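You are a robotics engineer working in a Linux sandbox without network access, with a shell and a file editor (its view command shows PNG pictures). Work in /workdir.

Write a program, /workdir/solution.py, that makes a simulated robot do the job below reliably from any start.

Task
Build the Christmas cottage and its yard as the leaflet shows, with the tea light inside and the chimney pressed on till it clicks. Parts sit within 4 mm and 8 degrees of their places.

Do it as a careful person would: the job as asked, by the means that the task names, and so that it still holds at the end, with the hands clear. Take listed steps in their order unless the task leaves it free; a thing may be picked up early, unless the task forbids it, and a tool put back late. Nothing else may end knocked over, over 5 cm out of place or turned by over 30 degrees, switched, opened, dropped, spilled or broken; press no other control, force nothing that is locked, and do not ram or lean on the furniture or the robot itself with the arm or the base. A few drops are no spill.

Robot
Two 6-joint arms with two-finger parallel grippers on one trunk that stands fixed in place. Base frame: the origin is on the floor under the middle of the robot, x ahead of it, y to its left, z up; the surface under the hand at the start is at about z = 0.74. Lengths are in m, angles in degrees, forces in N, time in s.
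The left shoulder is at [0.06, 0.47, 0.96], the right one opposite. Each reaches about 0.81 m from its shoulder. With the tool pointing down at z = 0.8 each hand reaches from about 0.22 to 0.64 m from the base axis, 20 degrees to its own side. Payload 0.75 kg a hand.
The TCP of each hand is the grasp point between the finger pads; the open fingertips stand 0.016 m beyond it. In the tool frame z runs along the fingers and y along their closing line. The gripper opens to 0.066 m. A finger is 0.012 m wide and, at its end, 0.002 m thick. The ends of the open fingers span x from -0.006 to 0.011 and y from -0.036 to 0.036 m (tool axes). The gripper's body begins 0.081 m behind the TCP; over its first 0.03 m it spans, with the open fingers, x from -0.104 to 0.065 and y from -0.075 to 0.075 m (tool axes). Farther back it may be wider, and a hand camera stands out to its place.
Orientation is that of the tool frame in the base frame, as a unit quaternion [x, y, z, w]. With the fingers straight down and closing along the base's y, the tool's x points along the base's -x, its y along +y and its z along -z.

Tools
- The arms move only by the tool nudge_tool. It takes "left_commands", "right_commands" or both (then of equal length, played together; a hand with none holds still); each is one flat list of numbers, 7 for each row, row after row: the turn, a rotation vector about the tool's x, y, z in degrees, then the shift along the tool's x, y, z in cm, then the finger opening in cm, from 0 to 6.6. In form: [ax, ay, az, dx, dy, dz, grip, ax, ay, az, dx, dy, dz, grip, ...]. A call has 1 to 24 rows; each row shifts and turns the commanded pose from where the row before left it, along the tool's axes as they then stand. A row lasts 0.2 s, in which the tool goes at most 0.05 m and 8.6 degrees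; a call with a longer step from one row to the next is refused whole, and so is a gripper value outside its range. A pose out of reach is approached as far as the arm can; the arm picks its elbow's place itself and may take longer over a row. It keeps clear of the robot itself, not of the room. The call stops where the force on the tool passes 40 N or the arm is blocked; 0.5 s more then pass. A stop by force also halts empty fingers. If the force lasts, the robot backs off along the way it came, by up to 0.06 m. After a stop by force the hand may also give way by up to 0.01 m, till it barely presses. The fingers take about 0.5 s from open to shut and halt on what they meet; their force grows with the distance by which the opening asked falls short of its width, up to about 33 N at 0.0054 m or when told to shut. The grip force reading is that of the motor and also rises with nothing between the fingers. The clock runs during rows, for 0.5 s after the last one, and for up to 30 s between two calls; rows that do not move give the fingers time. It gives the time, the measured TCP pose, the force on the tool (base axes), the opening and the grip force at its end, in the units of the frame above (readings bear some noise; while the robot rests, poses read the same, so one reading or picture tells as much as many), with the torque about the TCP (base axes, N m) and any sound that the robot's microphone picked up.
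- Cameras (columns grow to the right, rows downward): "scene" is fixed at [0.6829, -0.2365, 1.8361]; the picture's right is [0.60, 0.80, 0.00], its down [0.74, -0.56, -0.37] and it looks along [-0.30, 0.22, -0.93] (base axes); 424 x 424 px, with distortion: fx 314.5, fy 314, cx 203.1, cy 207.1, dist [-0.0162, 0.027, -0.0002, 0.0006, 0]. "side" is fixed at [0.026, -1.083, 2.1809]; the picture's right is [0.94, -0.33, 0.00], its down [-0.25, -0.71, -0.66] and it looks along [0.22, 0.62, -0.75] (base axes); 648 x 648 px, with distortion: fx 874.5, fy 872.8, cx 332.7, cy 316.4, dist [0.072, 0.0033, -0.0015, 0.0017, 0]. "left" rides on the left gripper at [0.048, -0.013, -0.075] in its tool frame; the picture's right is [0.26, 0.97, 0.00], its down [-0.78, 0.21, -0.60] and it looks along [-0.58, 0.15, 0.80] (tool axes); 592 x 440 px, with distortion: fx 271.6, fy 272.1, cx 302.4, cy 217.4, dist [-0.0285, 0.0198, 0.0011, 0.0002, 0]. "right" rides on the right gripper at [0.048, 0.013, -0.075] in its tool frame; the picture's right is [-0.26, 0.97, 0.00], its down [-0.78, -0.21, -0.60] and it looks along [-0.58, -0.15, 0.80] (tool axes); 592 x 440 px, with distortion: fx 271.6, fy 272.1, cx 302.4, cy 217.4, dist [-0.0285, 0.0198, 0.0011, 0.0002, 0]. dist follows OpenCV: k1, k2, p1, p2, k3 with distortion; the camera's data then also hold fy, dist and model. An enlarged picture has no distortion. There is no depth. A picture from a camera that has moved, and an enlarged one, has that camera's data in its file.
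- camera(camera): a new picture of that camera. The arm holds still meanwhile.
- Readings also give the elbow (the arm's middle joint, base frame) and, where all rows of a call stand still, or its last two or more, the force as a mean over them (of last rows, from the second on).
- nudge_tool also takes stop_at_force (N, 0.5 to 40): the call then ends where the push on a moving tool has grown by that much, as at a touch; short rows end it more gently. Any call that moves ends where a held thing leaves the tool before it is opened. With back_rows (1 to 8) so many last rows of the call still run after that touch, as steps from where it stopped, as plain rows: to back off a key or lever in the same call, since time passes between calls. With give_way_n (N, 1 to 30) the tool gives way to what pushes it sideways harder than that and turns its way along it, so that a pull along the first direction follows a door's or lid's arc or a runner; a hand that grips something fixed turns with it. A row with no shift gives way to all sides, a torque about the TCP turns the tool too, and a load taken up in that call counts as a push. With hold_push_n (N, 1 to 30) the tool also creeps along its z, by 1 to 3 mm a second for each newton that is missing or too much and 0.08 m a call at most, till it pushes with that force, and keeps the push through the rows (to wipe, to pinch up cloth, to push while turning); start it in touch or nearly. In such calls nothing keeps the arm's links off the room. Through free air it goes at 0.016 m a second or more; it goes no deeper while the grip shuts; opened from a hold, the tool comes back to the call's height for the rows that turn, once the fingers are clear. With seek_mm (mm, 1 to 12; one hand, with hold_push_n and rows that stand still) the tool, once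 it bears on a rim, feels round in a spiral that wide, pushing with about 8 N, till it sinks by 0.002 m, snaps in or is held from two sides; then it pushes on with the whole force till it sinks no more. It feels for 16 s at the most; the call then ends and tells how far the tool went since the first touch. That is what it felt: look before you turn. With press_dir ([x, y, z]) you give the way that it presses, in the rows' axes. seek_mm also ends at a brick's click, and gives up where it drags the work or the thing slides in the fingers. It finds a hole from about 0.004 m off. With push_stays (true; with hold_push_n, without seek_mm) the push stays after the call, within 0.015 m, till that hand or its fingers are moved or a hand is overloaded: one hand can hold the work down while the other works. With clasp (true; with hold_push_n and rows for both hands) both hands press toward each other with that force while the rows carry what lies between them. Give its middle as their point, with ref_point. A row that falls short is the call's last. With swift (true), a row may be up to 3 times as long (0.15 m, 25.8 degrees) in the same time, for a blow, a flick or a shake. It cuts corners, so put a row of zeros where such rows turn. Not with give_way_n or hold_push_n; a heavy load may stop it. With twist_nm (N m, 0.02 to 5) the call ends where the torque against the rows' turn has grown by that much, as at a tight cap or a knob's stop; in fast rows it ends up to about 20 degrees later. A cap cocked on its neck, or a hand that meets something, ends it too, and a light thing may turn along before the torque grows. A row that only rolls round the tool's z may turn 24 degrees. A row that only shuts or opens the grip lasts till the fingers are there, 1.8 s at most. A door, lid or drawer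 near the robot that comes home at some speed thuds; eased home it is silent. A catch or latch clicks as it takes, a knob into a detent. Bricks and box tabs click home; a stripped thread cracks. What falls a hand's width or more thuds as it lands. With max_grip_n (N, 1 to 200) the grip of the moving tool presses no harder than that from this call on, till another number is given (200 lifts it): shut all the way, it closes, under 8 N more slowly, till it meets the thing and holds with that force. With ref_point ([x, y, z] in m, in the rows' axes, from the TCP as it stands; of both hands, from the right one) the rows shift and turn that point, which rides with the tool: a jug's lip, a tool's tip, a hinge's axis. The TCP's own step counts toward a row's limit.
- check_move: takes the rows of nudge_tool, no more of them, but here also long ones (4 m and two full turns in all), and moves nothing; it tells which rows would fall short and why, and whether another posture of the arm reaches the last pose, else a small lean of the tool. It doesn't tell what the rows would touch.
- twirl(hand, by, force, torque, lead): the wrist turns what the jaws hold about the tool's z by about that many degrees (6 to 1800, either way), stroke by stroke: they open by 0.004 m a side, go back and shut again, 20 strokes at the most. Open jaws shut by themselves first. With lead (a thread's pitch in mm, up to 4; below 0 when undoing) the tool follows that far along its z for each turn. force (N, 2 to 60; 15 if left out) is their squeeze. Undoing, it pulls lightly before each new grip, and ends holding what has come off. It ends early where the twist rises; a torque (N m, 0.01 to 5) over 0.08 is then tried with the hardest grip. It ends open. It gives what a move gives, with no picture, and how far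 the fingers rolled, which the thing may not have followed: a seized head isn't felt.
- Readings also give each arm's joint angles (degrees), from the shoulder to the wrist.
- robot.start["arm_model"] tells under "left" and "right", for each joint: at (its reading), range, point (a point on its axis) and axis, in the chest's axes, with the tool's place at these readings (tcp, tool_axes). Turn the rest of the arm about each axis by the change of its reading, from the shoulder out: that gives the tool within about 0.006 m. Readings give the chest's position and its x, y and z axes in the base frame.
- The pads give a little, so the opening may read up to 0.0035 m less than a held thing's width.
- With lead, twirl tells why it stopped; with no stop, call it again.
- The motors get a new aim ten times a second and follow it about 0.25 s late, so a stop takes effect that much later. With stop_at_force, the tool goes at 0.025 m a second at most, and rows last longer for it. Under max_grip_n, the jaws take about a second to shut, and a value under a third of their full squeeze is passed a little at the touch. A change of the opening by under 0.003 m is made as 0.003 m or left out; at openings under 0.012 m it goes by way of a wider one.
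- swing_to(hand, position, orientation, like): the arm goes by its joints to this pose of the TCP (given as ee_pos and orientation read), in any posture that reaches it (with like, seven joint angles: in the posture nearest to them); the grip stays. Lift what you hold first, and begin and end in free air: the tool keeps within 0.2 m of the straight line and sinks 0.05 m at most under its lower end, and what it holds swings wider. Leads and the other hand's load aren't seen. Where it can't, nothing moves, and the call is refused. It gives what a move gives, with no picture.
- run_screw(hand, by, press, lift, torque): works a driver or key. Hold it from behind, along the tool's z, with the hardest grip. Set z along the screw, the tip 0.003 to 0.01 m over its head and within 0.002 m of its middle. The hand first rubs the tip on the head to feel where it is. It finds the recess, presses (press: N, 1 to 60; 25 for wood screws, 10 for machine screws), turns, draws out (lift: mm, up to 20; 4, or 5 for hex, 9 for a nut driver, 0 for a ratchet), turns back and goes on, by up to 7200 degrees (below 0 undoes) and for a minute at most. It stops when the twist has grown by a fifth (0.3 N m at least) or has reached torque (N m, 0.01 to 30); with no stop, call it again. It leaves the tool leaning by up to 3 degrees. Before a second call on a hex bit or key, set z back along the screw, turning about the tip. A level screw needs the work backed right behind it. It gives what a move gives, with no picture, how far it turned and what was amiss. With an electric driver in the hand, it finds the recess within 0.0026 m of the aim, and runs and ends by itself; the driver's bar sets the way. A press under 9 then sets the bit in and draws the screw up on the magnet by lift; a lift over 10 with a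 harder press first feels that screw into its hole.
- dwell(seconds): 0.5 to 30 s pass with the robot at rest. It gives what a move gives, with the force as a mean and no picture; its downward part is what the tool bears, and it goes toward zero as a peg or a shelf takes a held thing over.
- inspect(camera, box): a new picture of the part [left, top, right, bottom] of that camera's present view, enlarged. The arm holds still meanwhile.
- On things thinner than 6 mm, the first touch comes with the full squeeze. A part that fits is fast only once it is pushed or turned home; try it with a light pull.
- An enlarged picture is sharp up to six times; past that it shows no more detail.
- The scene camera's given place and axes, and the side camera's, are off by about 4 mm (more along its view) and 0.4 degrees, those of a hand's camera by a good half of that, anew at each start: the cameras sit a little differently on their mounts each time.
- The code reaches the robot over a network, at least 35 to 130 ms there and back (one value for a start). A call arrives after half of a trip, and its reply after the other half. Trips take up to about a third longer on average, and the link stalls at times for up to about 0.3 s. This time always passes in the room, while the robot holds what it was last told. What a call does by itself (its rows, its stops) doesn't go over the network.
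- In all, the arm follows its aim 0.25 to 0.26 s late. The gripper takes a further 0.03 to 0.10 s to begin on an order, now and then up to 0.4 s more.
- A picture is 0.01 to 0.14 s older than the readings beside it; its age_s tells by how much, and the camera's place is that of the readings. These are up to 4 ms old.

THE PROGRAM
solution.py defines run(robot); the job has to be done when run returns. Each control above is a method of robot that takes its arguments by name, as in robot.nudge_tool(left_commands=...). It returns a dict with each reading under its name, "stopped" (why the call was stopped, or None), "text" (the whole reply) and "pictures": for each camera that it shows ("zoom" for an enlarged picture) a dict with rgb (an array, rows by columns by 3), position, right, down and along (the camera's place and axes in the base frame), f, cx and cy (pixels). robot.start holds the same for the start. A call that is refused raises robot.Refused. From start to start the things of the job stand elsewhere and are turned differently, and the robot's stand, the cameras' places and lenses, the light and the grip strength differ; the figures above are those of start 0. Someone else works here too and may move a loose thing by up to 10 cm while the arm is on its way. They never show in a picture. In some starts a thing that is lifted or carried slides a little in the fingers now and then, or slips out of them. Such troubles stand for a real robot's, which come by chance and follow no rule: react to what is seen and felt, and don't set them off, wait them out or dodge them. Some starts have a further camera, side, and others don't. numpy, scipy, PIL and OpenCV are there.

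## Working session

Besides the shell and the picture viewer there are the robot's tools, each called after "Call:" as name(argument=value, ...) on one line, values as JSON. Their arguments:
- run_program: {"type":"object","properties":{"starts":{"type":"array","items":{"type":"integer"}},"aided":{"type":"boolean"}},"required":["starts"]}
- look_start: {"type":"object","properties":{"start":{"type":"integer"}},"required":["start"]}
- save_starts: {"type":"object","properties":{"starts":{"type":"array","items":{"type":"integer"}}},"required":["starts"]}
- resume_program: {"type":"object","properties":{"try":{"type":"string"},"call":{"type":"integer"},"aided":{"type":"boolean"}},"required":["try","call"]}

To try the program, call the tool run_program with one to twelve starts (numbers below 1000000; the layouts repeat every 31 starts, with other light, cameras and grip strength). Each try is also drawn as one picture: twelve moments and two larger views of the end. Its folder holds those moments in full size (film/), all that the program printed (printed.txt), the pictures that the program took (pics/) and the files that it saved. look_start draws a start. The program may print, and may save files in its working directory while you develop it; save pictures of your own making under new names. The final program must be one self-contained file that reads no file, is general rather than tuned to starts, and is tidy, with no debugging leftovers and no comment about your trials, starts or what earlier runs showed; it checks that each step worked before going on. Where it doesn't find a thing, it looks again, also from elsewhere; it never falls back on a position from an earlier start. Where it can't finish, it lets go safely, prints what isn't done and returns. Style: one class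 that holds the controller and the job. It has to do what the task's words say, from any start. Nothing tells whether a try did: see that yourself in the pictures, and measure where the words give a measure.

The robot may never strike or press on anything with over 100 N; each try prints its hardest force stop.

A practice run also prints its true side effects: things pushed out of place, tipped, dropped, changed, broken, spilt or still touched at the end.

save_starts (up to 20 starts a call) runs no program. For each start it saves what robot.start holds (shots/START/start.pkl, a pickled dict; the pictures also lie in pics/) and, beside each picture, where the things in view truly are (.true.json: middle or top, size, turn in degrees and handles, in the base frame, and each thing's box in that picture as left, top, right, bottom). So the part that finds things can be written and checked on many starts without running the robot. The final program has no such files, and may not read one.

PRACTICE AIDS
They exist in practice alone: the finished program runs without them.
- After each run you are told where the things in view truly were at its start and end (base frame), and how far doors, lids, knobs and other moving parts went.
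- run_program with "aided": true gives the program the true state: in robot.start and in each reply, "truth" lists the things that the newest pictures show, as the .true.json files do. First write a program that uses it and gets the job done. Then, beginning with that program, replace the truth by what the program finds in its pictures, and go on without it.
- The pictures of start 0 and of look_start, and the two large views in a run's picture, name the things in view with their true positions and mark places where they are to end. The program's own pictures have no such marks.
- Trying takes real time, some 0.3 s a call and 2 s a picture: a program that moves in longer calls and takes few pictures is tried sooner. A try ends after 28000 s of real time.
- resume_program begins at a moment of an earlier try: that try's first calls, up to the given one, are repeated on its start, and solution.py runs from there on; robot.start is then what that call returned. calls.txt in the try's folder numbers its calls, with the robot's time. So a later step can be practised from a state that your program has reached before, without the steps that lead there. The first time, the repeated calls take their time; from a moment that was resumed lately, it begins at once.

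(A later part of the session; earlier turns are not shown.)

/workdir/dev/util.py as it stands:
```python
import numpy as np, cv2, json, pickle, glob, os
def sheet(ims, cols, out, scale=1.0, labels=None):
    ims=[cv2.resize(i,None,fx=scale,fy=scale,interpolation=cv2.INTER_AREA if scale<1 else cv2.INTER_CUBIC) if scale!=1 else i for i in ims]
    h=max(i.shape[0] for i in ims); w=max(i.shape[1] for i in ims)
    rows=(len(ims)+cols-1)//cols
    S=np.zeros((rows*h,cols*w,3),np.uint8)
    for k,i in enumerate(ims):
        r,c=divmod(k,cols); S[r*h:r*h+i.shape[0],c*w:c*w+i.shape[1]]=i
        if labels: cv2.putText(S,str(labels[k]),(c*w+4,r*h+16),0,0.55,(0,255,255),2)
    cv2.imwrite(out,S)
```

```bash
cd /workdir && cat src/c_vision.py
```

```text
# ---------------------------------------------------------------- seeing

def view_of(picture):
    """A picture with its camera's data. The pose's axes are right, down and along."""
    left, _, right = np.linalg.svd(np.array([picture["right"], picture["down"], picture["along"]]).T)
    return Record(rgb=np.asarray(picture["rgb"], np.float32), pose=pose(left @ right, picture["position"]),
                  focal=np.array([picture["f"], picture.get("fy", picture["f"])]),
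                  centre=np.array([picture["cx"], picture["cy"]]), dist=picture.get("dist"),
                  size=np.array(np.shape(picture["rgb"])[1::-1]))


def project(view, points):
    local = (points - view.pose[:3, 3]) @ view.pose[:3, :3]
    plane = local[..., :2] / np.maximum(local[..., 2:], 1e-4)
    if view.dist is not None:
        k1, k2, p1, p2, k3 = view.dist
        x, y = plane[..., 0], plane[..., 1]
        r = np.minimum(x * x + y * y, 2.5)
        gain = 1 + r * (k1 + r * (k2 + r * k3))
        plane = np.stack([x * gain + 2 * p1 * x * y + p2 * (r + 2 * x * x),
                          y * gain + 2 * p2 * x * y + p1 * (r + 2 * y * y)], -1)
    return plane * view.focal + view.centre


def in_view(view, pixels, border=2):
    return np.all((pixels >= border) & (pixels <= view.size - 1 - border), -1)


def colours_at(image, pixels):
    """Interpolated colours at an array of pixels with at least two leading dimensions."""
    rows = np.ascontiguousarray(np.clip(pixels, -9, 9999).reshape(len(pixels), -1, 2), np.float32)
    return cv2.remap(image, rows, None, cv2.INTER_LINEAR,
                     borderMode=cv2.BORDER_REPLICATE).reshape(pixels.shape[:-1] + image.shape[2:])


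def cast(things, eye, rays):
    """How far each ray goes, and the material that it meets (-1 for none)."""
    depth, material = np.full(len(rays), np.inf), np.full(len(rays), -1)
    for item in things:
        origin = carry(inverse(item.pose), eye)
        local = rays @ item.pose[:3, :3]
        toward = item.shape.middles - origin
        near = (toward ** 2).sum(1) - (local @ toward.T) ** 2 < item.shape.radii ** 2
        for index in np.flatnonzero(near.any(0)):
            body, chosen = item.shape.solids[index], np.flatnonzero(near[:, index])
            slope = local[chosen] @ body.planes[:, :3].T
            reach = -(body.planes[:, :3] @ origin + body.planes[:, 3]) / np.where(np.abs(slope) < 1e-9, 1e-9, slope)
            enter = np.where(slope < 0, reach, -np.inf).max(1)
            leave = np.where(slope >= 0, reach, np.inf).min(1)
            hit = (enter < leave) & (enter > 0) & (enter < depth[chosen])
            depth[chosen[hit]], material[chosen[hit]] = enter[hit], body.material
    return depth, material


def outline(view, things, targets, spacing=4.0):
    """Points on the targets' visible edges, with the colours to be expected on their two sides."""
    eye, found = view.pose[:3, 3], []
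    for index, item in enumerate(targets):
        model = item.shape
        sight = carry(inverse(item.pose), eye) - model.points
        front = [(face * sight).sum(1) > 0 for face in model.faces]
        seen = model.length * norm(np.cross(model.along, unit(sight))) * view.focal[0] / norm(sight)
        keep = (front[0] != front[1]) & (model.lot * spacing < seen)
        found.append(np.c_[carry(item.pose, model.points[keep]), model.along[keep] @ item.pose[:3, :3].T,
                           model.material[keep], np.full(keep.sum(), index)])
    found = np.vstack(found)
    found = found[in_view(view, project(view, found[:, :3]), 4) & ((found[:, :3] - eye) @ view.pose[:3, 2] > 0.02)]
    points, own = found[:, :3], found[:, 6].astype(int)
    distance, rays = norm(points - eye), unit(points - eye)
    across = unit(np.cross(rays, found[:, 3:6]))
    step = 1.2 / view.focal[0] * across
    depth, material = cast(things, eye, unit(np.vstack([rays - step, rays + step, rays - 3 * step, rays + 3 * step, rays])))
    depth, material = depth.reshape(5, -1), material.reshape(5, -1)
    expected = PALETTE[material[:2]]
    contrast = np.log(expected[1] + 20) - np.log(expected[0] + 20)
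    keep = ((material[:2] == own).any(0) & (material[:4] > 0).all(0) & (norm(contrast) > 0.12)
            & (depth[4] > distance - 1.5 * MM))
    points, across, distance = points[keep], across[keep], distance[keep]
    sunk = points - np.outer(own[keep] == MATERIAL["hole"], Z * 1.2 * MM)
    return Record(points=sunk, across=across, pixel=distance / view.focal[0], contrast=contrast[keep],
                  step=(expected[1] - expected[0])[keep], owner=found[keep, 7].astype(int))


def find_edges(view, points, edges, reach):
    """For each edge point: how many pixels across it the picture's edge lies, and how sure that is."""
    pixels = project(view, points)
    stride = project(view, points + edges.across * edges.pixel[:, None]) - pixels
    sideways = stride[:, ::-1] * [1, -1]
    offsets = np.arange(-np.ceil(reach) - 4, np.ceil(reach) + 4.1, 0.5)
    grid = (pixels[:, None, None] + offsets[:, None, None] * stride[:, None, None]
            + np.array([-1.2, 0, 1.2])[:, None] * sideways[:, None, None])
    profile = colours_at(view.rgb, grid).mean(2)
    slope = 2 * ndimage.gaussian_filter1d(profile, 1.8, axis=1, order=1, mode="nearest")
    relative = slope / (ndimage.gaussian_filter1d(profile, 3, axis=1, mode="nearest") + 20)
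    agreeing = (relative * unit(edges.contrast)[:, None]).sum(2)
    strength = (agreeing - 0.4 * np.sqrt(np.maximum((relative ** 2).sum(2) - agreeing ** 2, 0)))
    strength = np.clip(strength / (0.14 * norm(edges.contrast)[:, None]), 0, 1)
    rise = (slope * unit(edges.step)[:, None]).sum(2)
    peak = (rise >= np.roll(rise, 1, 1)) & (rise > np.roll(rise, -1, 1)) & (np.abs(offsets) <= reach)
    share = np.clip(rise / np.maximum((rise * peak).max(1, keepdims=True), 1e-6), 0, 1)
    merit = peak * strength * np.sqrt(share) * np.exp(-(offsets / reach) ** 2)
    rows, best = np.arange(len(points)), np.clip(merit.argmax(1), 1, len(offsets) - 2)
    low, top, high = (rise[rows, best + shift] for shift in (-1, 0, 1))
    offset = offsets[best] + 0.25 * np.clip((high - low) / np.maximum(2 * top - low - high, 1e-6), -1, 1)
    return offset, strength[rows, best] ** 2 * (merit[rows, best] > 0.1) * in_view(view, pixels, 3)


def align(views, things, targets, anchor, spread, start=None, reaches=(8, 5, 3, 2.5)):
    """Moves the targets as one body till their edges lie on the pictures' edges.

    `anchor` is a frame that moves with them, known with covariance `spread`. Gives its new pose and
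    covariance, how many edge points were to be seen, and the share of them that was found.
    """
    placed = [item.pose for item in targets]
    current, stiffness, bias = anchor if start is None else start, np.linalg.inv(spread), 0.0
    information, found = stiffness, np.zeros(0)
    for reach in reaches:
        for item, frame in zip(targets, placed):
            item.pose = current @ inverse(anchor) @ frame
        rows = []
        for view in views:
            edges = outline(view, things, targets)
            if len(edges.points):
                offset, sure = find_edges(view, edges.points, edges, reach)
                moment = np.cross(edges.points - current[:3, 3], edges.across)
                rows.append(np.c_[np.c_[edges.across, moment] / edges.pixel[:, None],
                                  np.sign(edges.step.sum(1)), offset, sure])
        if not rows:
            found = np.zeros(0)
            break
        rows = np.vstack(rows)
        slopes, offset, sure = rows[:, :7], rows[:, 7], rows[:, 8]
        pull, change = np.r_[stiffness @ twist_between(current, anchor), 0], np.r_[np.zeros(6), bias]
        for width in np.geomspace(reach, max(reach / 4, 1.0), 5):
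            weight = sure / (1 + ((offset - slopes @ change) / width) ** 2) ** 2 / (1.5 * width) ** 2
            system = slopes.T @ (slopes * weight[:, None]) + np.diag([0] * 6 + [1 / 0.3 ** 2])
            system[:6, :6] += stiffness
            change = np.linalg.solve(system, slopes.T @ (weight * offset) + pull)
        current, bias = twisted(current, change[:6]), change[6]
        information = system[:6, :6] - np.outer(system[:6, 6], system[6, :6]) / system[6, 6]
        found = (sure > 0.1) & (np.abs(offset - slopes @ change) < 1.6)
    for item, frame in zip(targets, placed):
        item.pose = frame
    moved = twist_between(anchor, current)
    return Record(pose=current, spread=np.linalg.inv(information), seen=len(found), share=found.sum() / max(len(found), 1),
                  surprise=np.sqrt(moved @ stiffness @ moved))


def agreement(view, edges, anchor, twists, blur):
    """For each twist of the anchor: the share of the edges that then lie on like edges of the picture."""
    turns = Rotation.from_rotvec(twists[:, 3:]).as_matrix()
    image = np.log(cv2.GaussianBlur(view.rgb, (0, 0), blur * 0.6) + 20)
    chosen = slice(None, None, len(edges.points) // 200 + 1)
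    stride = (blur * edges.across * edges.pixel[:, None])[chosen]
    sides = np.stack([edges.points[chosen] - stride, edges.points[chosen] + stride]) - anchor[:3, 3]
    contrast, scores = edges.contrast[chosen], []
    for start in range(0, len(twists), 500):
        batch = slice(start, start + 500)
        pixels = project(view, sides @ turns[batch, None].transpose(0, 1, 3, 2)
                         + (anchor[:3, 3] + twists[batch, :3])[:, None, None])
        seen = np.diff(colours_at(image, pixels), axis=1)[:, 0]
        agreeing = (seen * unit(contrast)).sum(2)
        other = np.sqrt(np.maximum((seen ** 2).sum(2) - agreeing ** 2, 0))
        scores.append(np.clip((agreeing - 0.7 * other) / (0.6 * norm(contrast)), 0, 1).mean(1))
    return np.concatenate(scores)


def search(view, things, targets, anchor, spread, trials=4000):
    """The pose of `anchor`, within its covariance, at which the targets' edges agree best with the picture."""
    edges = outline(view, things, targets)
    if len(edges.points) < 6:
        return anchor
    slopes = np.c_[edges.across, np.cross(edges.points - anchor[:3, 3], edges.across)] / edges.pixel[:, None]
    root = np.linalg.cholesky(spread)
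    power, axes = np.linalg.eigh(root.T @ slopes.T @ slopes @ root / len(slopes))
    sizes, axes = np.sqrt(np.maximum(power, 1e-9)), root @ axes
    spans, best, step = 3 * sizes, np.zeros((1, 6)), np.inf
    while step > 2 and spans.max() > 3:
        step = 2.0
        while np.prod(2 * (spans // step) + 1) * len(best) > trials:
            step *= 1.1
        grid = lattice(*[(row, int(span // step)) for row, span in zip(np.eye(6) * step, spans)])
        tries = (best[:, None] + grid).reshape(-1, 6)
        scores = (agreement(view, edges, anchor, (tries / sizes) @ axes.T, max(1.2 * step, 2))
                  * np.exp(-norm(tries / sizes) ** 2 / 80))
        best, spans = tries[np.argsort(-scores)[:4]], np.minimum(spans, 0.7 * step)
    return twisted(anchor, axes @ (best[0] / sizes))


def lattice(*steps):
    """All sums of whole multiples of some twists, each given as (twist, greatest multiple)."""
    counts = np.meshgrid(*[np.arange(-count, count + 1) for _, count in steps])
    return sum(count.reshape(-1, 1) * np.asarray(twist) for count, (twist, _) in zip(counts, steps))


def spread_of(shift, angle):
    """A covariance, from millimetres and degrees (each one number or one for each axis)."""
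    return np.diag(np.r_[np.ones(3) * shift * MM, np.ones(3) * angle * DEG] ** 2)
```

```bash
cd /workdir && cat src/d_control.py
```

```text
# ---------------------------------------------------------------- the controller and the job

SAG = np.array([[0, 1.45, 0.45, 0, 0.1, 0], [0, 2, 1, 0, 0, 0]]) * DEG                  # at half a metre's reach, and per metre
PLAY = np.array([[0.16, 1.25, 0.4, 0.04, 0.15, 0.12], [0, 1.5, 0.3, 0, 0, 0]]) * DEG  # half the dead band, likewise
BREAKAWAY = np.array([0.15, 0.1, 0.3, 0.3, 0.4, 0.3]) * DEG                           # the step that takes up all the play
SCATTER = np.array([0.05, 0.17, 0.3, 0.1, 0.18, 0.1]) * DEG                           # of the lag, from move to move
OFFSETS, STAND, LOCAL, MOUNT = (slice(start, start + 6) for start in range(0, 24, 6))
LOCAL_SPREAD = spread_of(1.5, 0.35)
WIDE = 0.066
PADS = np.array([2.5, 0, 4]) * MM                             # the middle of the pads, in the tool frame


def part(points, width, entry, spins=(0, 180), turns=1, play=8):
    """How a kind of part is handled.

    points: where the pads may take it; width: how wide it is there; entry: how far over its seat it begins to
    go in; spins: from where it can be taken; turns: in how many ways round it fits; play: the room left
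    to each finger. Millimetres and degrees.
    """
    return Record(points=np.array(points) * MM, width=width * MM, entry=entry * MM, spins=spins, turns=turns,
                  play=play * MM, round=turns > 4)


PARTS = {
    "post": part([(0, 0, 58)], 18, 15, spins=(0, 90, 180, 270)),
    "gable": part([(0, 0, 88)], 4, 70, turns=2),
    "window wall": part([(0, 0, 60)], 4, 70, turns=2),
    "door wall": part([(0, 0, 63)], 4, 70, turns=2),
    "roof": part([(0, 0, 61)], 14, 45, turns=2),
    "fence": part([(0, 0, 23)], 6, 12, turns=2),
    "tea light": part([(0, 0, 21)], 38, 7, spins=(0,), turns=24, play=7),
    "chimney": part([(0, 0, 24)], 21, 12, spins=(0,), turns=24),
    "green tree": part([(0, 0, 70)], 22, 12, spins=(0,), turns=24),
    "red tree": part([(0, 0, 55)], 22, 12, spins=(0,), turns=24),
    "pink tree": part([(0, 0, 42)], 22, 12, spins=(0,), turns=24),
    "snowman": part([(0, 0, 42)], 23, 12, spins=(0,), turns=24),
    "lamp": part([(0, 0, 78)], 19, 12, spins=(0,), turns=24),
}


def grip_pose(point, spin, tilt):
    """The tool's pose with its pads at a point. A positive tilt lowers the hand's camera."""
    rotation = turn(Z * spin * DEG) @ turn(-Y * tilt * DEG) @ DOWN
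    return pose(rotation, point - rotation @ PADS)


def ways_round(frame, turns):
    return [frame @ flat(0, 0, 0, 360 * index / turns) for index in range(turns)]


class Trouble(Exception):
    """A step did not work."""


class Builder:
    """Keeps one joint estimate of the arms' errors and of all things' poses, and builds the kit by it."""

    def __init__(self, robot):
        self.robot, self.spread, self.things, self.fixed, self.arms = robot, np.zeros((0, 0)), {}, [], {}
        for hand in SIDE:
            slot = self.allot(linalg.block_diag(np.diag((np.array([1, 1.5, 1.5, 1.5, 2.5, 2.5]) * DEG) ** 2),
                                                spread_of(4, 0.4), LOCAL_SPREAD, spread_of(2.5, 0.25)))
            self.arms[hand] = Record(hand=hand, slot=slot, error=np.zeros(24), joints=None, grip=WIDE, load=None)
        self.scene = Record(slot=self.allot(spread_of(6, 0.4)), error=np.zeros(6))
        self.read(robot.start)
        for hand, arm in self.arms.items():
            self.restart(arm)
            arm.lens = inverse(tool_at(hand, arm.joints)) @ view_of(robot.start["pictures"][hand]).pose

    # ------------------------------------------------------------ the estimate

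    def allot(self, spread):
        start = len(self.spread)
        self.spread = linalg.block_diag(self.spread, spread)
        return slice(start, len(self.spread))

    def add(self, name, kind, frame, spread, parent=None):
        item = self.things[name] = thing(kind, frame, name)
        item.slot, item.holder, item.done = self.allot(spread), None, False
        self.put(item, frame, spread, parent)
        return item

    def rebind(self, item, slopes, spread):
        """From now on the item's error is these slopes times the other errors, plus one of its own."""
        rows = slopes @ self.spread
        self.spread[item.slot], self.spread[:, item.slot] = rows, rows.T
        self.spread[item.slot, item.slot] = rows @ slopes.T + spread

    def put(self, item, frame, spread, parent=None):
        """Notes that the item stands there, as far as its parent stands where it is thought to."""
        self.rebind(item, self.slopes(parent, frame[:3, 3]), spread)
        item.pose, item.parent = frame, parent

    def loosen(self, item, spread):
        """Allows for a move of the item, and with it of all that stands on it."""
        slopes = np.zeros((len(self.spread), 6))
        for other in self.things.values():
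            carrier = other
            while carrier and carrier is not item:
                carrier = carrier.parent
            if carrier:
                slopes[other.slot] = lever(other.pose[:3, 3] - item.pose[:3, 3])
        self.spread += slopes @ spread @ slopes.T

    def slopes(self, body, point):
        """How the errors move a thing, an arm's tool or nothing, as a twist at that point."""
        result = np.zeros((6, len(self.spread)))
        if body is None:
            return result
        if hasattr(body, "hand"):
            _, points, axes = chain(body.hand, body.joints + body.error[OFFSETS])
            result[:, body.slot.start:body.slot.start + 18] = np.c_[
                np.c_[np.cross(axes, point - points), axes].T, lever(point - points[0]), lever(point - body.tool[:3, 3])]
            return result
        result = self.slopes(body.holder, point)
        axes = both(body.holder.tool[:3, :3] if body.holder else np.eye(3))
        result[:, body.slot] = lever(point - body.pose[:3, 3]) @ axes
        return result

    def camera_slopes(self, shot, point):
        result = self.slopes(shot.arm, point)
        reach = lever(point - shot.views[0].pose[:3, 3])
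        if shot.arm:
            result[:, shot.arm.slot.stop - 6:shot.arm.slot.stop] = reach @ both(shot.arm.tool[:3, :3])
        else:
            result[:, self.scene.slot] = reach
        return result

    def correct(self, slopes, expected, change, left):
        """Takes in a measurement: it changed something that had covariance `expected`, and `left` remains."""
        gain = self.spread @ slopes.T @ np.linalg.inv(expected)
        self.spread -= gain @ (expected - left) @ gain.T
        self.spread = (self.spread + self.spread.T) / 2
        change = gain @ change
        for body in [*self.arms.values(), self.scene]:
            body.error = body.error + change[body.slot]
        for item in self.things.values():
            if item.holder:
                item.hold = twisted(item.hold, change[item.slot])
            else:
                item.pose = twisted(item.pose, change[item.slot])
        self.refresh()

    def stand(self, arm):
        foot = pose(None, shoulder(arm.hand))
        return twisted(foot, arm.error[STAND]) @ inverse(foot)

    def true_tool(self, arm, joints):
        return twisted(self.stand(arm) @ tool_at(arm.hand, joints + arm.error[OFFSETS]), arm.error[LOCAL])

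    def joints_to(self, arm, tool):
        """What the joints read when the tool truly is there, or None where it can't be."""
        joints = joints_for(arm.hand, inverse(self.stand(arm)) @ twisted(tool, -arm.error[LOCAL]))
        return None if joints is None else joints - arm.error[OFFSETS]

    def refresh(self):
        for arm in self.arms.values():
            arm.tool = self.true_tool(arm, arm.joints)
            if arm.load:
                arm.load.pose = arm.tool @ arm.load.hold

    def note_joints(self, arm, reading):
        """Takes in a pose reading. What was known of the arm's local error fades as it moves on."""
        joints = joints_for(arm.hand, reading)
        if arm.joints is not None:
            keep = np.exp(-norm(joints - arm.joints) / 0.8)
            local = slice(arm.slot.start + LOCAL.start, arm.slot.start + LOCAL.stop)
            arm.error[LOCAL] *= keep
            self.spread[local] *= keep
            self.spread[:, local] *= keep
            self.spread[local, local] += (1 - keep ** 2) * LOCAL_SPREAD
        arm.joints = joints

    def read(self, reply):
        for hand, arm in self.arms.items():
            self.note_joints(arm, pose(Rotation.from_quat(reply[hand + "_orientation"]).as_matrix(), reply[hand + "_ee_pos"]))
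            arm.opening = reply[hand + "_opening"]
        self.refresh()
        return reply

    # ------------------------------------------------------------ looking

    def shoot(self, camera, box=None):
        reply = self.robot.inspect(camera=camera, box=box) if box else self.robot.camera(camera=camera)
        view = view_of(reply["pictures"]["zoom" if box else camera])
        shot = Record(camera=camera, arm=self.arms.get(camera), views=[view], given=view.pose)
        if shot.arm:
            self.note_joints(shot.arm, view.pose @ inverse(shot.arm.lens))
            self.refresh()
        return self.aimed(shot)

    def aimed(self, shot):
        """Gives the shot's views the camera's pose as it is now thought to be."""
        arm = shot.arm
        for view in shot.views:
            view.pose = arm.tool @ twisted(arm.lens, arm.error[MOUNT]) if arm else twisted(shot.given, self.scene.error)
        return shot

    def enlarge(self, shot, points, most=5):
        """Adds an enlarged picture of those points to the shot."""
        view = shot.views[0]
        pixels = np.clip(project(view, points), 0, view.size - 1)
        size = view.size * np.clip(((np.ptp(pixels, axis=0) + 24) / view.size).max(), 1 / most, 1)
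        corner = np.clip((pixels.min(0) + pixels.max(0) - size) / 2, 0, view.size - size)
        shot.views += self.shoot(shot.camera, [int(edge) for edge in (*corner, *(corner + size))]).views
        return self.aimed(shot)

    def sights(self, shot):
        """All that may hide something in the shot."""
        hiding = list(self.things.values()) + self.fixed
        for arm in self.arms.values():
            hiding += fingers(arm.tool, arm.opening) if arm is shot.arm else arm_things(arm.hand, arm.tool, arm.opening)
        return hiding

    def fit(self, shot, item, targets=None, things=None):
        """Finds the item's edges in the shot, near where they are expected."""
        targets, things = targets or [item], things or self.sights(shot)
        point, views = item.pose[:3, 3], self.aimed(shot).views
        slopes = self.slopes(item.holder if item.slot is None else item, point) - self.camera_slopes(shot, point)
        expected = slopes @ self.spread @ slopes.T + spread_of(0.15, 0.08)
        start = search(views[0], things, targets, item.pose, expected)
        if len(views) > 1:
            start = align(views[:1], things, targets, item.pose, expected, start, (8, 4)).pose
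        result = align(views, things, targets, item.pose, expected, start)
        result.slopes, result.expected, result.change = slopes, expected, twist_between(item.pose, result.pose)
        return result

    def observe(self, shot, item, targets=None, things=None, share=0.55, seen=15):
        """Corrects the estimate by what the shot shows of the item; tells whether it is there."""
        result = self.fit(shot, item, targets, things)
        result.good = result.share >= share and result.seen >= seen
        if result.good:
            self.correct(result.slopes, result.expected, result.change, result.spread)
        return result

    def calibrate(self, arm):
        """Finds how the hand's camera sits, from the open fingertips in its picture."""
        shot = self.shoot(arm.hand)
        tips = [thing(kind, arm.tool @ pose(None, side * Y * arm.opening / 2))
                for kind, side in (("fingertip", 1), ("other fingertip", -1))]
        anchor = Record(name="fingertips", pose=arm.tool, holder=arm, slot=None)
        return self.observe(shot, anchor, tips, tips + [thing("backdrop", arm.tool)], share=0.7).good

    # ------------------------------------------------------------ moving

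    def send(self, arm, aims, rest=0, **options):
        """Plays one row for each of these joint aims, then some that stand still."""
        rows = []
        for joints in aims:
            step = inverse(arm.command) @ tool_at(arm.hand, joints)
            rows.append(np.round(np.r_[turn_of(step[:3, :3]) / DEG, step[:3, 3] * 100], 2))
            arm.command, arm.aim = arm.command @ pose(turn(rows[-1][:3] * DEG), rows[-1][3:] / 100), joints
        rows = [[*map(float, row), round(arm.grip * 100, 2)] for row in rows + [np.zeros(6)] * rest]
        for start in range(0, len(rows), 24):
            reply = self.read(self.robot.nudge_tool(**{arm.hand + "_commands": sum(rows[start:start + 24], [])}, **options))
            if reply["stopped"]:
                self.restart(arm)
                break
        return reply

    def restart(self, arm):
        """At the start and after a stop, the robot's command is about where the tool is."""
        arm.aim, arm.command = arm.joints, tool_at(arm.hand, arm.joints)
        arm.bias, arm.doubt = np.zeros(6), np.full(6, DEG ** 2)

    def swing(self, arm, goal):
        """Takes the arm through free air to a pose, after which the robot's command is exactly known."""
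        joints = joints_for(arm.hand, goal)
        self.read(self.robot.swing_to(hand=arm.hand, position=goal[:3, 3].tolist(), like=np.insert(joints / DEG, 2, 0).tolist(),
                                      orientation=Rotation.from_matrix(goal[:3, :3]).as_quat().tolist()))
        arm.aim, arm.command, arm.bias = joints, goal, np.zeros(6)

    def follow(self, arm, path, pace=0.035, rest=1, free=True, **options):
        """Takes the joints' readings along a path, making up for their sag and play; in free air it learns the rest."""
        aims, aim, last, first = [], arm.aim, arm.joints, arm.joints
        for joints in path:
            reach = [1, norm((chain(arm.hand, joints)[1][4] - shoulder(arm.hand))[:2]) - 0.5]
            way = np.clip((joints - last) / BREAKAWAY, -1, 1)
            goal = joints - arm.bias - reach @ SAG + way * (reach @ PLAY)
            step = twist_between(tool_at(arm.hand, aim), tool_at(arm.hand, goal))
            count = int(max(norm(step[:3]) / pace, norm(step[3:]) / (7 * DEG), norm(goal - aim) / (12 * DEG))) + 1
            aims += [aim + (goal - aim) * (index + 1) / count for index in range(count)]
            aim, last = goal, joints
        reply = self.send(arm, aims, rest, **options)
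        if free and not reply["stopped"]:
            arm.doubt += (0.2 * SCATTER) ** 2 + 4 * SCATTER ** 2 * min(norm(last - first), 1)
            gain = arm.doubt / (arm.doubt + SCATTER ** 2 + ((1 - np.abs(way)) * (reach @ PLAY)) ** 2)
            arm.bias, arm.doubt = arm.bias + gain * (arm.joints - last), arm.doubt * (1 - gain)
        return reply

    def line(self, arm, start, goal, pace=0.03):
        """The joints' readings along a straight line of the tool."""
        step = twist_between(start, goal)
        count = int(max(norm(step[:3]) / pace, norm(step[3:]) / (6.5 * DEG))) + 1
        path = [self.joints_to(arm, between(start, goal, (index + 1) / count)) for index in range(count)]
        if any(joints is None for joints in path):
            raise Trouble("a place is out of reach")
        return path

    def move(self, arm, goal, pace=0.03, **options):
        return self.follow(arm, self.line(arm, arm.tool, goal, pace), pace * 1.15, **options)

    def set_grip(self, arm, opening, **options):
        arm.grip = float(np.clip(opening, 0, WIDE))
        return self.send(arm, [], 3, **options)
```

```bash
cd /workdir && cat src/e_plan.py src/f_handle.py
```

```text
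    # ------------------------------------------------------------ planning

    def strain(self, arm, tool):
        """How awkward a posture is: infinite where the arm can't take it."""
        joints = self.joints_to(arm, tool)
        if joints is None or np.any(joints < JOINT_LOW + 5 * DEG) or np.any(joints > JOINT_HIGH - 5 * DEG):
            return np.inf
        _, _, elbow, roll, wrist, _ = joints / DEG
        if elbow < 26 or wrist < 12 or abs(roll) > 120:
            return np.inf
        return (max(55 - elbow, 0) / 20) ** 2 + (max(35 - wrist, 0) / 20) ** 2

    def obstacles(self, arm, *spared):
        things = [item for item in self.things.values()
                  if item is not arm.load and not any(item is other for other in spared)] + self.fixed
        return things + [part for other in self.arms.values() if other is not arm
                         for part in arm_things(other.hand, other.tool, other.opening)]

    def bulk(self, arm, tool):
        """The arm with its load, were its tool there."""
        load = [thing(arm.load.kind, tool @ arm.load.hold)] if arm.load else []
        return arm_things(arm.hand, tool, max(arm.opening, arm.grip)) + load

    def passable(self, arm, path, margin):
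        """Whether a path keeps a margin from everything; near its ends the margin is less."""
        obstacles, tools = self.obstacles(arm), [self.true_tool(arm, joints) for joints in path]
        gone = np.cumsum([0] + [norm(twist_between(*pair) * [1, 1, 1, 0.12, 0.12, 0.12]) for pair in zip(tools, tools[1:])])
        ends = [gap(self.bulk(arm, tool), obstacles, margin) - 2 * MM for tool in (tools[0], tools[-1])]
        needed = np.minimum(margin, np.minimum(ends[0] + 0.25 * gone, ends[1] + 0.25 * (gone[-1] - gone)))
        return all(gap(self.bulk(arm, tool), obstacles, need) >= need for tool, need in zip(tools, needed) if need > 0)

    def raised(self, arm, tool, height):
        """The way up to a height, drawn in toward the shoulder as far as the reach demands."""
        inward, path = unit((shoulder(arm.hand) - tool[:3, 3]) * [1, 1, 0]), []
        while tool[2, 3] < height:
            tool = shifted(tool, 0.02 * Z)
            options = [shifted(tool, inward * step) for step in np.arange(0, 0.05, 0.004)]
            tool = next((option for option in options if self.strain(arm, option) < np.inf), None)
            if tool is None:
                break
            path.append(self.joints_to(arm, tool))
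        return path

    def route(self, arm, goal, margin=0.025):
        """A free path of the joints to a pose of the tool, or None."""
        for height in (0, 0.88, 0.93, 0.98, 1.03, 1.08):
            first = [arm.joints] + self.raised(arm, arm.tool, height)
            last = self.raised(arm, goal, height)[::-1] + [self.joints_to(arm, goal)]
            span = last[0] - first[-1]
            count = int(max(norm(span[:3]) / (3 * DEG), norm(span[3:]) / (6 * DEG))) + 1
            path = first + [first[-1] + span * index / count for index in range(1, count)] + last
            if self.passable(arm, path, margin):
                return path[1:]
        return None

    def travel(self, arm, goal):
        path = self.joints_to(arm, goal) is not None and (self.route(arm, goal) or self.route(arm, goal, 0.012))
        if not path:
            raise Trouble("there is no free way")
        if self.follow(arm, path, rest=2)["stopped"]:
            raise Trouble("the arm was stopped on its way")

    def park(self, arm):
        self.travel(arm, pose(DOWN, [0.27, 0.38 * SIDE[arm.hand], 1.0]))

    def settle(self, arm, goal, point, slack=(0.5 * MM, 2 * MM, 1.2 * DEG), tries=5):
        """Corrects the tool till a point of it is at its goal: sideways, in height and in angle within the slack."""
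        for _ in range(tries):
            error = lever(arm.tool[:3, :3] @ point) @ twist_between(arm.tool, goal)
            if norm(error[:2]) < slack[0] and abs(error[2]) < slack[1] and norm(error[3:]) < slack[2]:
                return True
            self.move(arm, goal)
        return False


    def easiest(self, arm, item, frames, grip, rise, bound=np.inf):
        """Of several poses of a part, the one that is easiest to reach with this grip: its cost, and the pose."""
        kind, obstacles, best = PARTS[item.kind], self.obstacles(arm, item), None
        strains = [self.strain(arm, frame @ grip) + self.strain(arm, shifted(frame @ grip, rise * Z)) for frame in frames]
        for index in np.argsort(strains):
            cost = strains[index]
            for height in (0, rise / 2, rise):
                if cost < bound:
                    parts = arm_things(arm.hand, shifted(frames[index] @ grip, height * Z), kind.width + 2 * kind.play)
                    near, far = gap(parts[:2], obstacles, 0.008), gap(parts[2:], obstacles, 0.03)
                    cost += np.inf if near < 0.001 or far < 0.008 else (1 - near / 0.008) ** 2 + 2 * (1 - far / 0.03) ** 2
            if cost < bound:
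                bound, best = cost, frames[index]
        return (np.inf, None) if best is None else (bound, best)

    def plan(self, item, seat, hands=tuple(SIDE)):
        """The best arm and grip to take a part to a seat."""
        kind, best = PARTS[item.kind], Record(cost=np.inf)
        choices = [(((tilt - 12) / 20) ** 2, grip_pose(point, spin, tilt))
                   for point in kind.points for spin in kind.spins for tilt in range(-30, 41, 10)]
        for cost, grip in sorted(choices, key=lambda choice: choice[0]):
            for arm in map(self.arms.get, hands):
                taking, start = self.easiest(arm, item, ways_round(item.pose, kind.turns if kind.round else 1), grip,
                                             0.04, best.cost - cost)
                if start is not None:
                    setting, _ = self.easiest(arm, item, ways_round(seat, kind.turns), grip, kind.entry + 0.02,
                                              best.cost - cost - taking)
                    if setting < np.inf:
                        best = Record(cost=cost + taking + setting, arm=arm, grip=grip, tool=start @ grip)
        return best


    # ------------------------------------------------------------ handling a part

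    def look(self, arm, *items):
        """Takes the hand's picture, and corrects the estimate by the boards and these things in it."""
        shot = self.shoot(arm.hand)
        boards = [self.things[name] for name in ("base", "rack", "board")]
        for board in sorted(boards, key=lambda board: norm(board.pose[:3, 3] - arm.tool[:3, 3]))[:2]:
            self.observe(shot, board, seen=40)
        if items:
            self.enlarge(shot, np.vstack([carry(item.pose, item.shape.skin) for item in items]))
        return [self.observe(shot, item) for item in items]

    def take(self, item, plan):
        arm, kind = plan.arm, PARTS[item.kind]
        grip = inverse(item.pose) @ plan.tool
        arm.grip = min(kind.width + 2 * kind.play, WIDE)
        self.travel(arm, shifted(item.pose @ grip, 0.045 * Z))
        self.look(arm, item)
        self.move(arm, shifted(item.pose @ grip, 0.006 * Z), pace=0.015)
        self.settle(arm, item.pose @ grip, PADS, (1.2 * MM, 1.5 * MM, 1.5 * DEG))
        before = arm.tool
        self.set_grip(arm, 0)
        self.log("taken", item.name, arm.opening * 1e3, twist_between(before, arm.tool) * U, twist_between(item.pose @ grip, before) * U)
        middle = pose(None, PADS)
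        off = twist_between(middle, inverse(before) @ item.pose @ grip @ middle) * [1, 0, 1, 0, 1, 0]
        item.hold, item.holder, arm.load = twisted(middle, off) @ inverse(grip @ middle), arm, item
        reach = lever(item.hold[:3, 3] - PADS)
        self.rebind(item, self.slopes(None, 0 * Z), reach @ spread_of(np.array([0.8, 0.3, 0.8]), np.array([0.7, 2, 0.7])) @ reach.T)
        self.refresh()
        self.move(arm, shifted(arm.tool, 0.02 * Z), pace=0.008, rest=0)
        self.move(arm, shifted(arm.tool, 0.025 * Z), rest=2)
        self.look(arm, item)

    def fit_in(self, arm, parent, spot):
        """Sets the held part into its seat, which is at `spot` in its parent's frame."""
        item, kind = arm.load, PARTS[arm.load.kind]
        _, seat = self.easiest(arm, item, ways_round(parent.pose @ spot, kind.turns), inverse(item.hold), kind.entry + 0.02)
        if seat is None:
            raise Trouble("the seat is out of reach")
        spot = inverse(parent.pose) @ seat

        def over(height):
            return shifted(parent.pose @ spot, height * Z) @ inverse(item.hold)

        def off():
            return twist_between(parent.pose @ spot, item.pose) * U

        self.travel(arm, over(kind.entry + 0.025))
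        self.look(arm, item)
        self.move(arm, over(kind.entry + 0.006), pace=0.01, rest=2)
        self.look(arm, item)
        self.log("hover", off())
        self.settle(arm, over(kind.entry + 0.004), item.hold[:3, 3])
        self.log("settled", off())
        self.move(arm, over(kind.entry - 0.008), pace=0.004)
        self.log("entered", off())
        self.move(arm, over(-0.003), pace=0.008)
        self.log("down", off())
        self.look(arm, item)
        self.log("seen", off())
        self.set_grip(arm, kind.width + 2 * kind.play)
        item.holder = arm.load = None
        self.put(item, parent.pose @ spot, spread_of(2, 3), parent)
        self.move(arm, shifted(arm.tool, 0.045 * Z), pace=0.015, rest=2)
        self.look(arm, item)
        self.log("RESULT", item.name, off())
```

```bash
cd /workdir && cat dev/devkit.py dev/dv.py dev/exp7.py dev/exp9.py dev/build.py
```

```text
import pickle,time,os,traceback
np.set_printoptions(precision=2,suppress=True,linewidth=200)
U=np.array([1e3]*3+[1/DEG]*3)
def draw(view,things,targets=None,scale=1,spacing=3):
    im=cv2.resize(np.clip(view.rgb[...,::-1],0,255).astype(np.uint8),None,fx=scale,fy=scale,interpolation=cv2.INTER_CUBIC)
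    e=outline(view,things,targets or things,spacing)
    if not len(e.points): return im
    off,sure=find_edges(view,e.points,e,2.5)
    for p,o,s in zip(project(view,e.points),off,sure):
        c=(0,255,0) if s>0.1 and abs(o)<1.6 else (255,0,255)
        q=np.round((p+0.5)*scale-0.5).astype(int); im[max(q[1],0):q[1]+1+(scale>1),max(q[0],0):q[0]+1+(scale>1)]=c
    return im
class Counted:
    def __init__(s,robot): s.r=robot; s.start=robot.start; s.Refused=robot.Refused; s.n=0; s.truth={}; s.t=0; s.last=robot.start
    def __getattr__(s,name):
        f=getattr(s.r,name)
        def call(**k):
            s.n+=1; r=f(**k); s.t=r.get('time_s',s.t); s.last=r; return r
        return call
class Dev(Builder):
    def __init__(s,robot):
        s.logf=open('log.txt','w'); s.moves=[]; s.k=0; s.t0=time.time(); s.keep=True
        super().__init__(Counted(robot))
    def log(s,*a):
        print('[%d %.0fs]'%(s.robot.n,s.robot.t),*[('%.2f'%x if isinstance(x,float) else x) for x in a],file=s.logf,flush=True)
    def send(s,arm,aims,rest=0,**o):
        before=(arm.aim.copy(),arm.joints.copy()); r=super().send(arm,aims,rest,**o)
        s.moves.append((arm.hand,before,aims,arm.aim.copy(),arm.joints.copy(),o,r['stopped']))
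        extra=[l for l in r['text'].split('\n') if not l.startswith(('time_s','left_','right_','chest','left joints','right joints'))]
        if r['stopped'] or extra: s.log('  reply',r['stopped'],extra)
        return r
    def observe(s,shot,item,targets=None,things=None,**k):
        r=super().observe(shot,item,targets,things,**k)
        if not r.seen: return r
        s.log('  see#%d'%s.k,shot.camera[0],item.name,'OK' if r.good else 'NO','%.2f/%d'%(r.share,r.seen),'sur %.1f'%r.surprise,r.change*U,'sd',np.sqrt(np.diag(r.spread))*U)
        if s.keep:
            s.aimed(shot); os.makedirs('see',exist_ok=True)
            cv2.imwrite('see/%03d.jpg'%s.k,np.hstack([draw(v,things or s.sights(shot),targets or [item])[:min(u.size[1] for u in shot.views)] for v in shot.views]),[1,92])
        s.k+=1
        return r
    def save(s,name):
        d={k:v for k,v in vars(s).items() if k not in('robot','logf')}
        class P(pickle.Pickler):
            def persistent_id(p,o): return next((k for k,v in SHAPES.items() if v is o),None) if isinstance(o,Record) and hasattr(o,'solids') else None
        with open('cp_%s_%d.pkl'%(name,s.robot.n),'wb') as f: P(f).dump((s.robot.n,d))
    def restore(s,path):
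        class Up(pickle.Unpickler):
            def persistent_load(p,k): return SHAPES[k]
        n,d=Up(open(path,'rb')).load(); vars(s).update(d); s.robot.n=n
def truths(reply):
    t=reply.get('truth') or []
    return t['things'] if isinstance(t,dict) else t
def setup(b):
    T=truths(b.robot.start); by=lambda n:[t for t in T if n in t['name']]
    F=lambda t,z:pose(turn(Z*t['yaw']*DEG),[*t['centre'][:2],z])
    S=spread_of(np.array([2,2,.3]),np.array([.05,.05,1])); s=spread_of(np.array([.3,.3,.1]),np.array([.3,.3,1.5]))
    b.fixed=[thing('table',flat(680,0,740))]
    base=b.add('base','base',F(by('base')[0],.760),S)
    rack=b.add('rack','rack',F(by('door')[0],.758)@flat(65,50),S)
    board=b.add('board','board',F(min(by('fence'),key=lambda t:t['centre'][0]),.758)@flat(-75,105),S)
    for i,x in enumerate((-100,-34,32,98)): b.add('post %d'%(i+1),'post',rack.pose@flat(x,-110),s,rack)
    for n,k,x,y in (('door wall','door wall',-65,-50),('window wall','window wall',65,-50),('gable 1','gable',-85,10),('gable 2','gable',-85,85)): b.add(n,k,rack.pose@flat(x,y),s,rack)
    b.add('roof','roof',F(by('roof')[0],.758),S)
    for n in ('snowman','lamp'): b.add(n,n,board.pose@flat(*BOARD_HOLES[n]),s,board)
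    for i,y in enumerate((-50,-105)): b.add('fence %d'%(i+1),'fence',board.pose@flat(75,y),s,board)
    for n in ('green','pink','red'): t=by(n)[0]; b.add(n+' tree',n+' tree',F(t,t['foot_top_z'][0]+.012),S)
    t=by('tea')[0]; b.add('tea light','tea light',F(t,t['foot_top_z'][0]),S)
def run(robot):
    b=Dev(robot)
    try: body(b)
    except Exception: traceback.print_exc(file=b.logf); print('EXC')
    b.save('end')
import sys,glob,pickle,json,time; sys.path.insert(0,'/workdir/dev')
from util import sheet
_s=''.join(open(f).read() for f in sorted(glob.glob('/workdir/src/*.py')))+'\n'+open('/workdir/dev/devkit.py').read()
open('/tmp/all.py','w').write(_s); exec(compile(_s,'/tmp/all.py','exec'))
def load(path):
    class Up(pickle.Unpickler):
        def persistent_load(p,k): return SHAPES[k]
    b=Dev.__new__(Dev); n,d=Up(open(sorted(glob.glob(path))[-1],'rb')).load(); vars(b).update(d); b.logf=sys.stdout; b.robot=Record(n=n,t=0); return b
def do(b,name,spot,parent='base'):
    item=b.things[name]; P=b.things[parent]; t=time.time(); plan=b.plan(item,P.pose@spot)
    b.log('PLAN',name,plan.cost,plan.arm.hand,'tilt',np.degrees(np.arcsin(-plan.grip[2,0])),'%.1fs'%(time.time()-t))
    for a in b.arms.values():
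        if a is not plan.arm and norm(a.tool[:3,3]-[0.27,0.38*SIDE[a.hand],1.0])>0.05: b.park(a)
    b.take(item,plan); b.fit_in(plan.arm,P,spot); b.save(name.replace(' ',''))
def body(b):
    setup(b); L,R=b.arms['left'],b.arms['right']; T=b.things; base=T['base']
    for a in (L,R): b.calibrate(a); b.park(a); b.look(a)
    G=lambda h:grip_pose(carry(base.pose,[0,.035,.014+h]),-40,15)
    b.travel(L,G(.05)); b.look(L)
    b.move(L,G(.005)); b.settle(L,G(0),np.zeros(3),(MM,MM,DEG))
    b.set_grip(L,0); b.move(L,shifted(L.tool,-0.11*X),pace=0.01)
    b.set_grip(L,WIDE); b.move(L,shifted(L.tool,0.08*Z),rest=2)
    b.loosen(base,spread_of(np.array([50,15,0]),np.array([0,0,5]))); b.look(L); b.save('drag')
    for i in range(4): do(b,'post %d'%(i+1),flat(*SOCKETS[i],0,90*i))
    b.park(L)
    do(b,'tea light',flat(0,35)); b.park(R)
    do(b,'gable 1',flat(53,35,0,90)); do(b,'gable 2',flat(-53,35,0,90))
    do(b,'window wall',flat(0,72)); do(b,'door wall',flat(0,-2))
def eye(b,arm,target,dist,elev,az):
    "tool pose whose camera looks at target (a bit above image centre) from there"
    d=np.array([np.cos(az*DEG)*np.cos(elev*DEG),np.sin(az*DEG)*np.cos(elev*DEG),-np.sin(elev*DEG)])
    R=turn(Z*az*DEG)@turn(-Y*(90-elev-22)*DEG)@DOWN
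    return pose(R,target-d*dist-R@arm.lens[:3,3])
def body(b):
    setup(b); L,R=b.arms['left'],b.arms['right']; T=b.things; out=[]
    for a in (L,R): b.calibrate(a); b.swing(a,pose(DOWN,[0.27,0.38*SIDE[a.hand],1.0])); b.look(a)
    b.add('chimney','chimney',flat(290,-355,740),spread_of(10,5))
    def close(a,name,azs,elev=35,dist=0.22):
        it=T[name]; mid=carry(it.pose,it.shape.middle); n=0
        for az in azs:
            for el,di in ((elev,dist),(elev+10,dist),(elev+10,dist+.05),(elev+20,dist+.03)):
                G=eye(b,a,mid,di,el,az)
                if b.strain(a,G)<np.inf and gap(b.bulk(a,G),b.obstacles(a),0.02)>=0.02 and G[1,3]<0.46 and b.route(a,G): break
            else: continue
            b.travel(a,G); shot=b.shoot(a.hand)
            for k in ('rack','board','base'): b.observe(shot,T[k],seen=40)
            b.enlarge(shot,carry(it.pose,it.shape.skin*1.2),6)
            out.append((name,it.pose.copy(),b.aimed(shot).views)); n+=1
        b.log(name,n)
    close(L,'post 4',(-30,60),50,0.17); close(L,'door wall',(12,)); close(L,'window wall',(12,)); close(L,'gable 1',(0,)); close(L,'gable 2',(0,)); close(L,'roof',(6,-84,-45),30,0.27)
    b.park(L)
    for n,az in (('fence 1',(0,)),('fence 2',(0,90)),('snowman',(0,80)),('lamp',(20,90)),('green tree',(20,80)),('pink tree',(30,70)),('red tree',(90,130)),('tea light',(70,)),('chimney',(90,130))): close(R,n,az)
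    b.park(R); pickle.dump(out,open('o.pkl','wb'))
import sys,glob
src=''.join(open(f).read() for f in sorted(glob.glob('/workdir/src/*.py')))
if len(sys.argv)>1: src+='\n'+open('/workdir/dev/devkit.py').read()+'\n'+open('/workdir/dev/'+sys.argv[1]+'.py').read()
open('/workdir/solution.py','w').write(src.rstrip()+'\n')
compile(src,'solution.py','exec')
```

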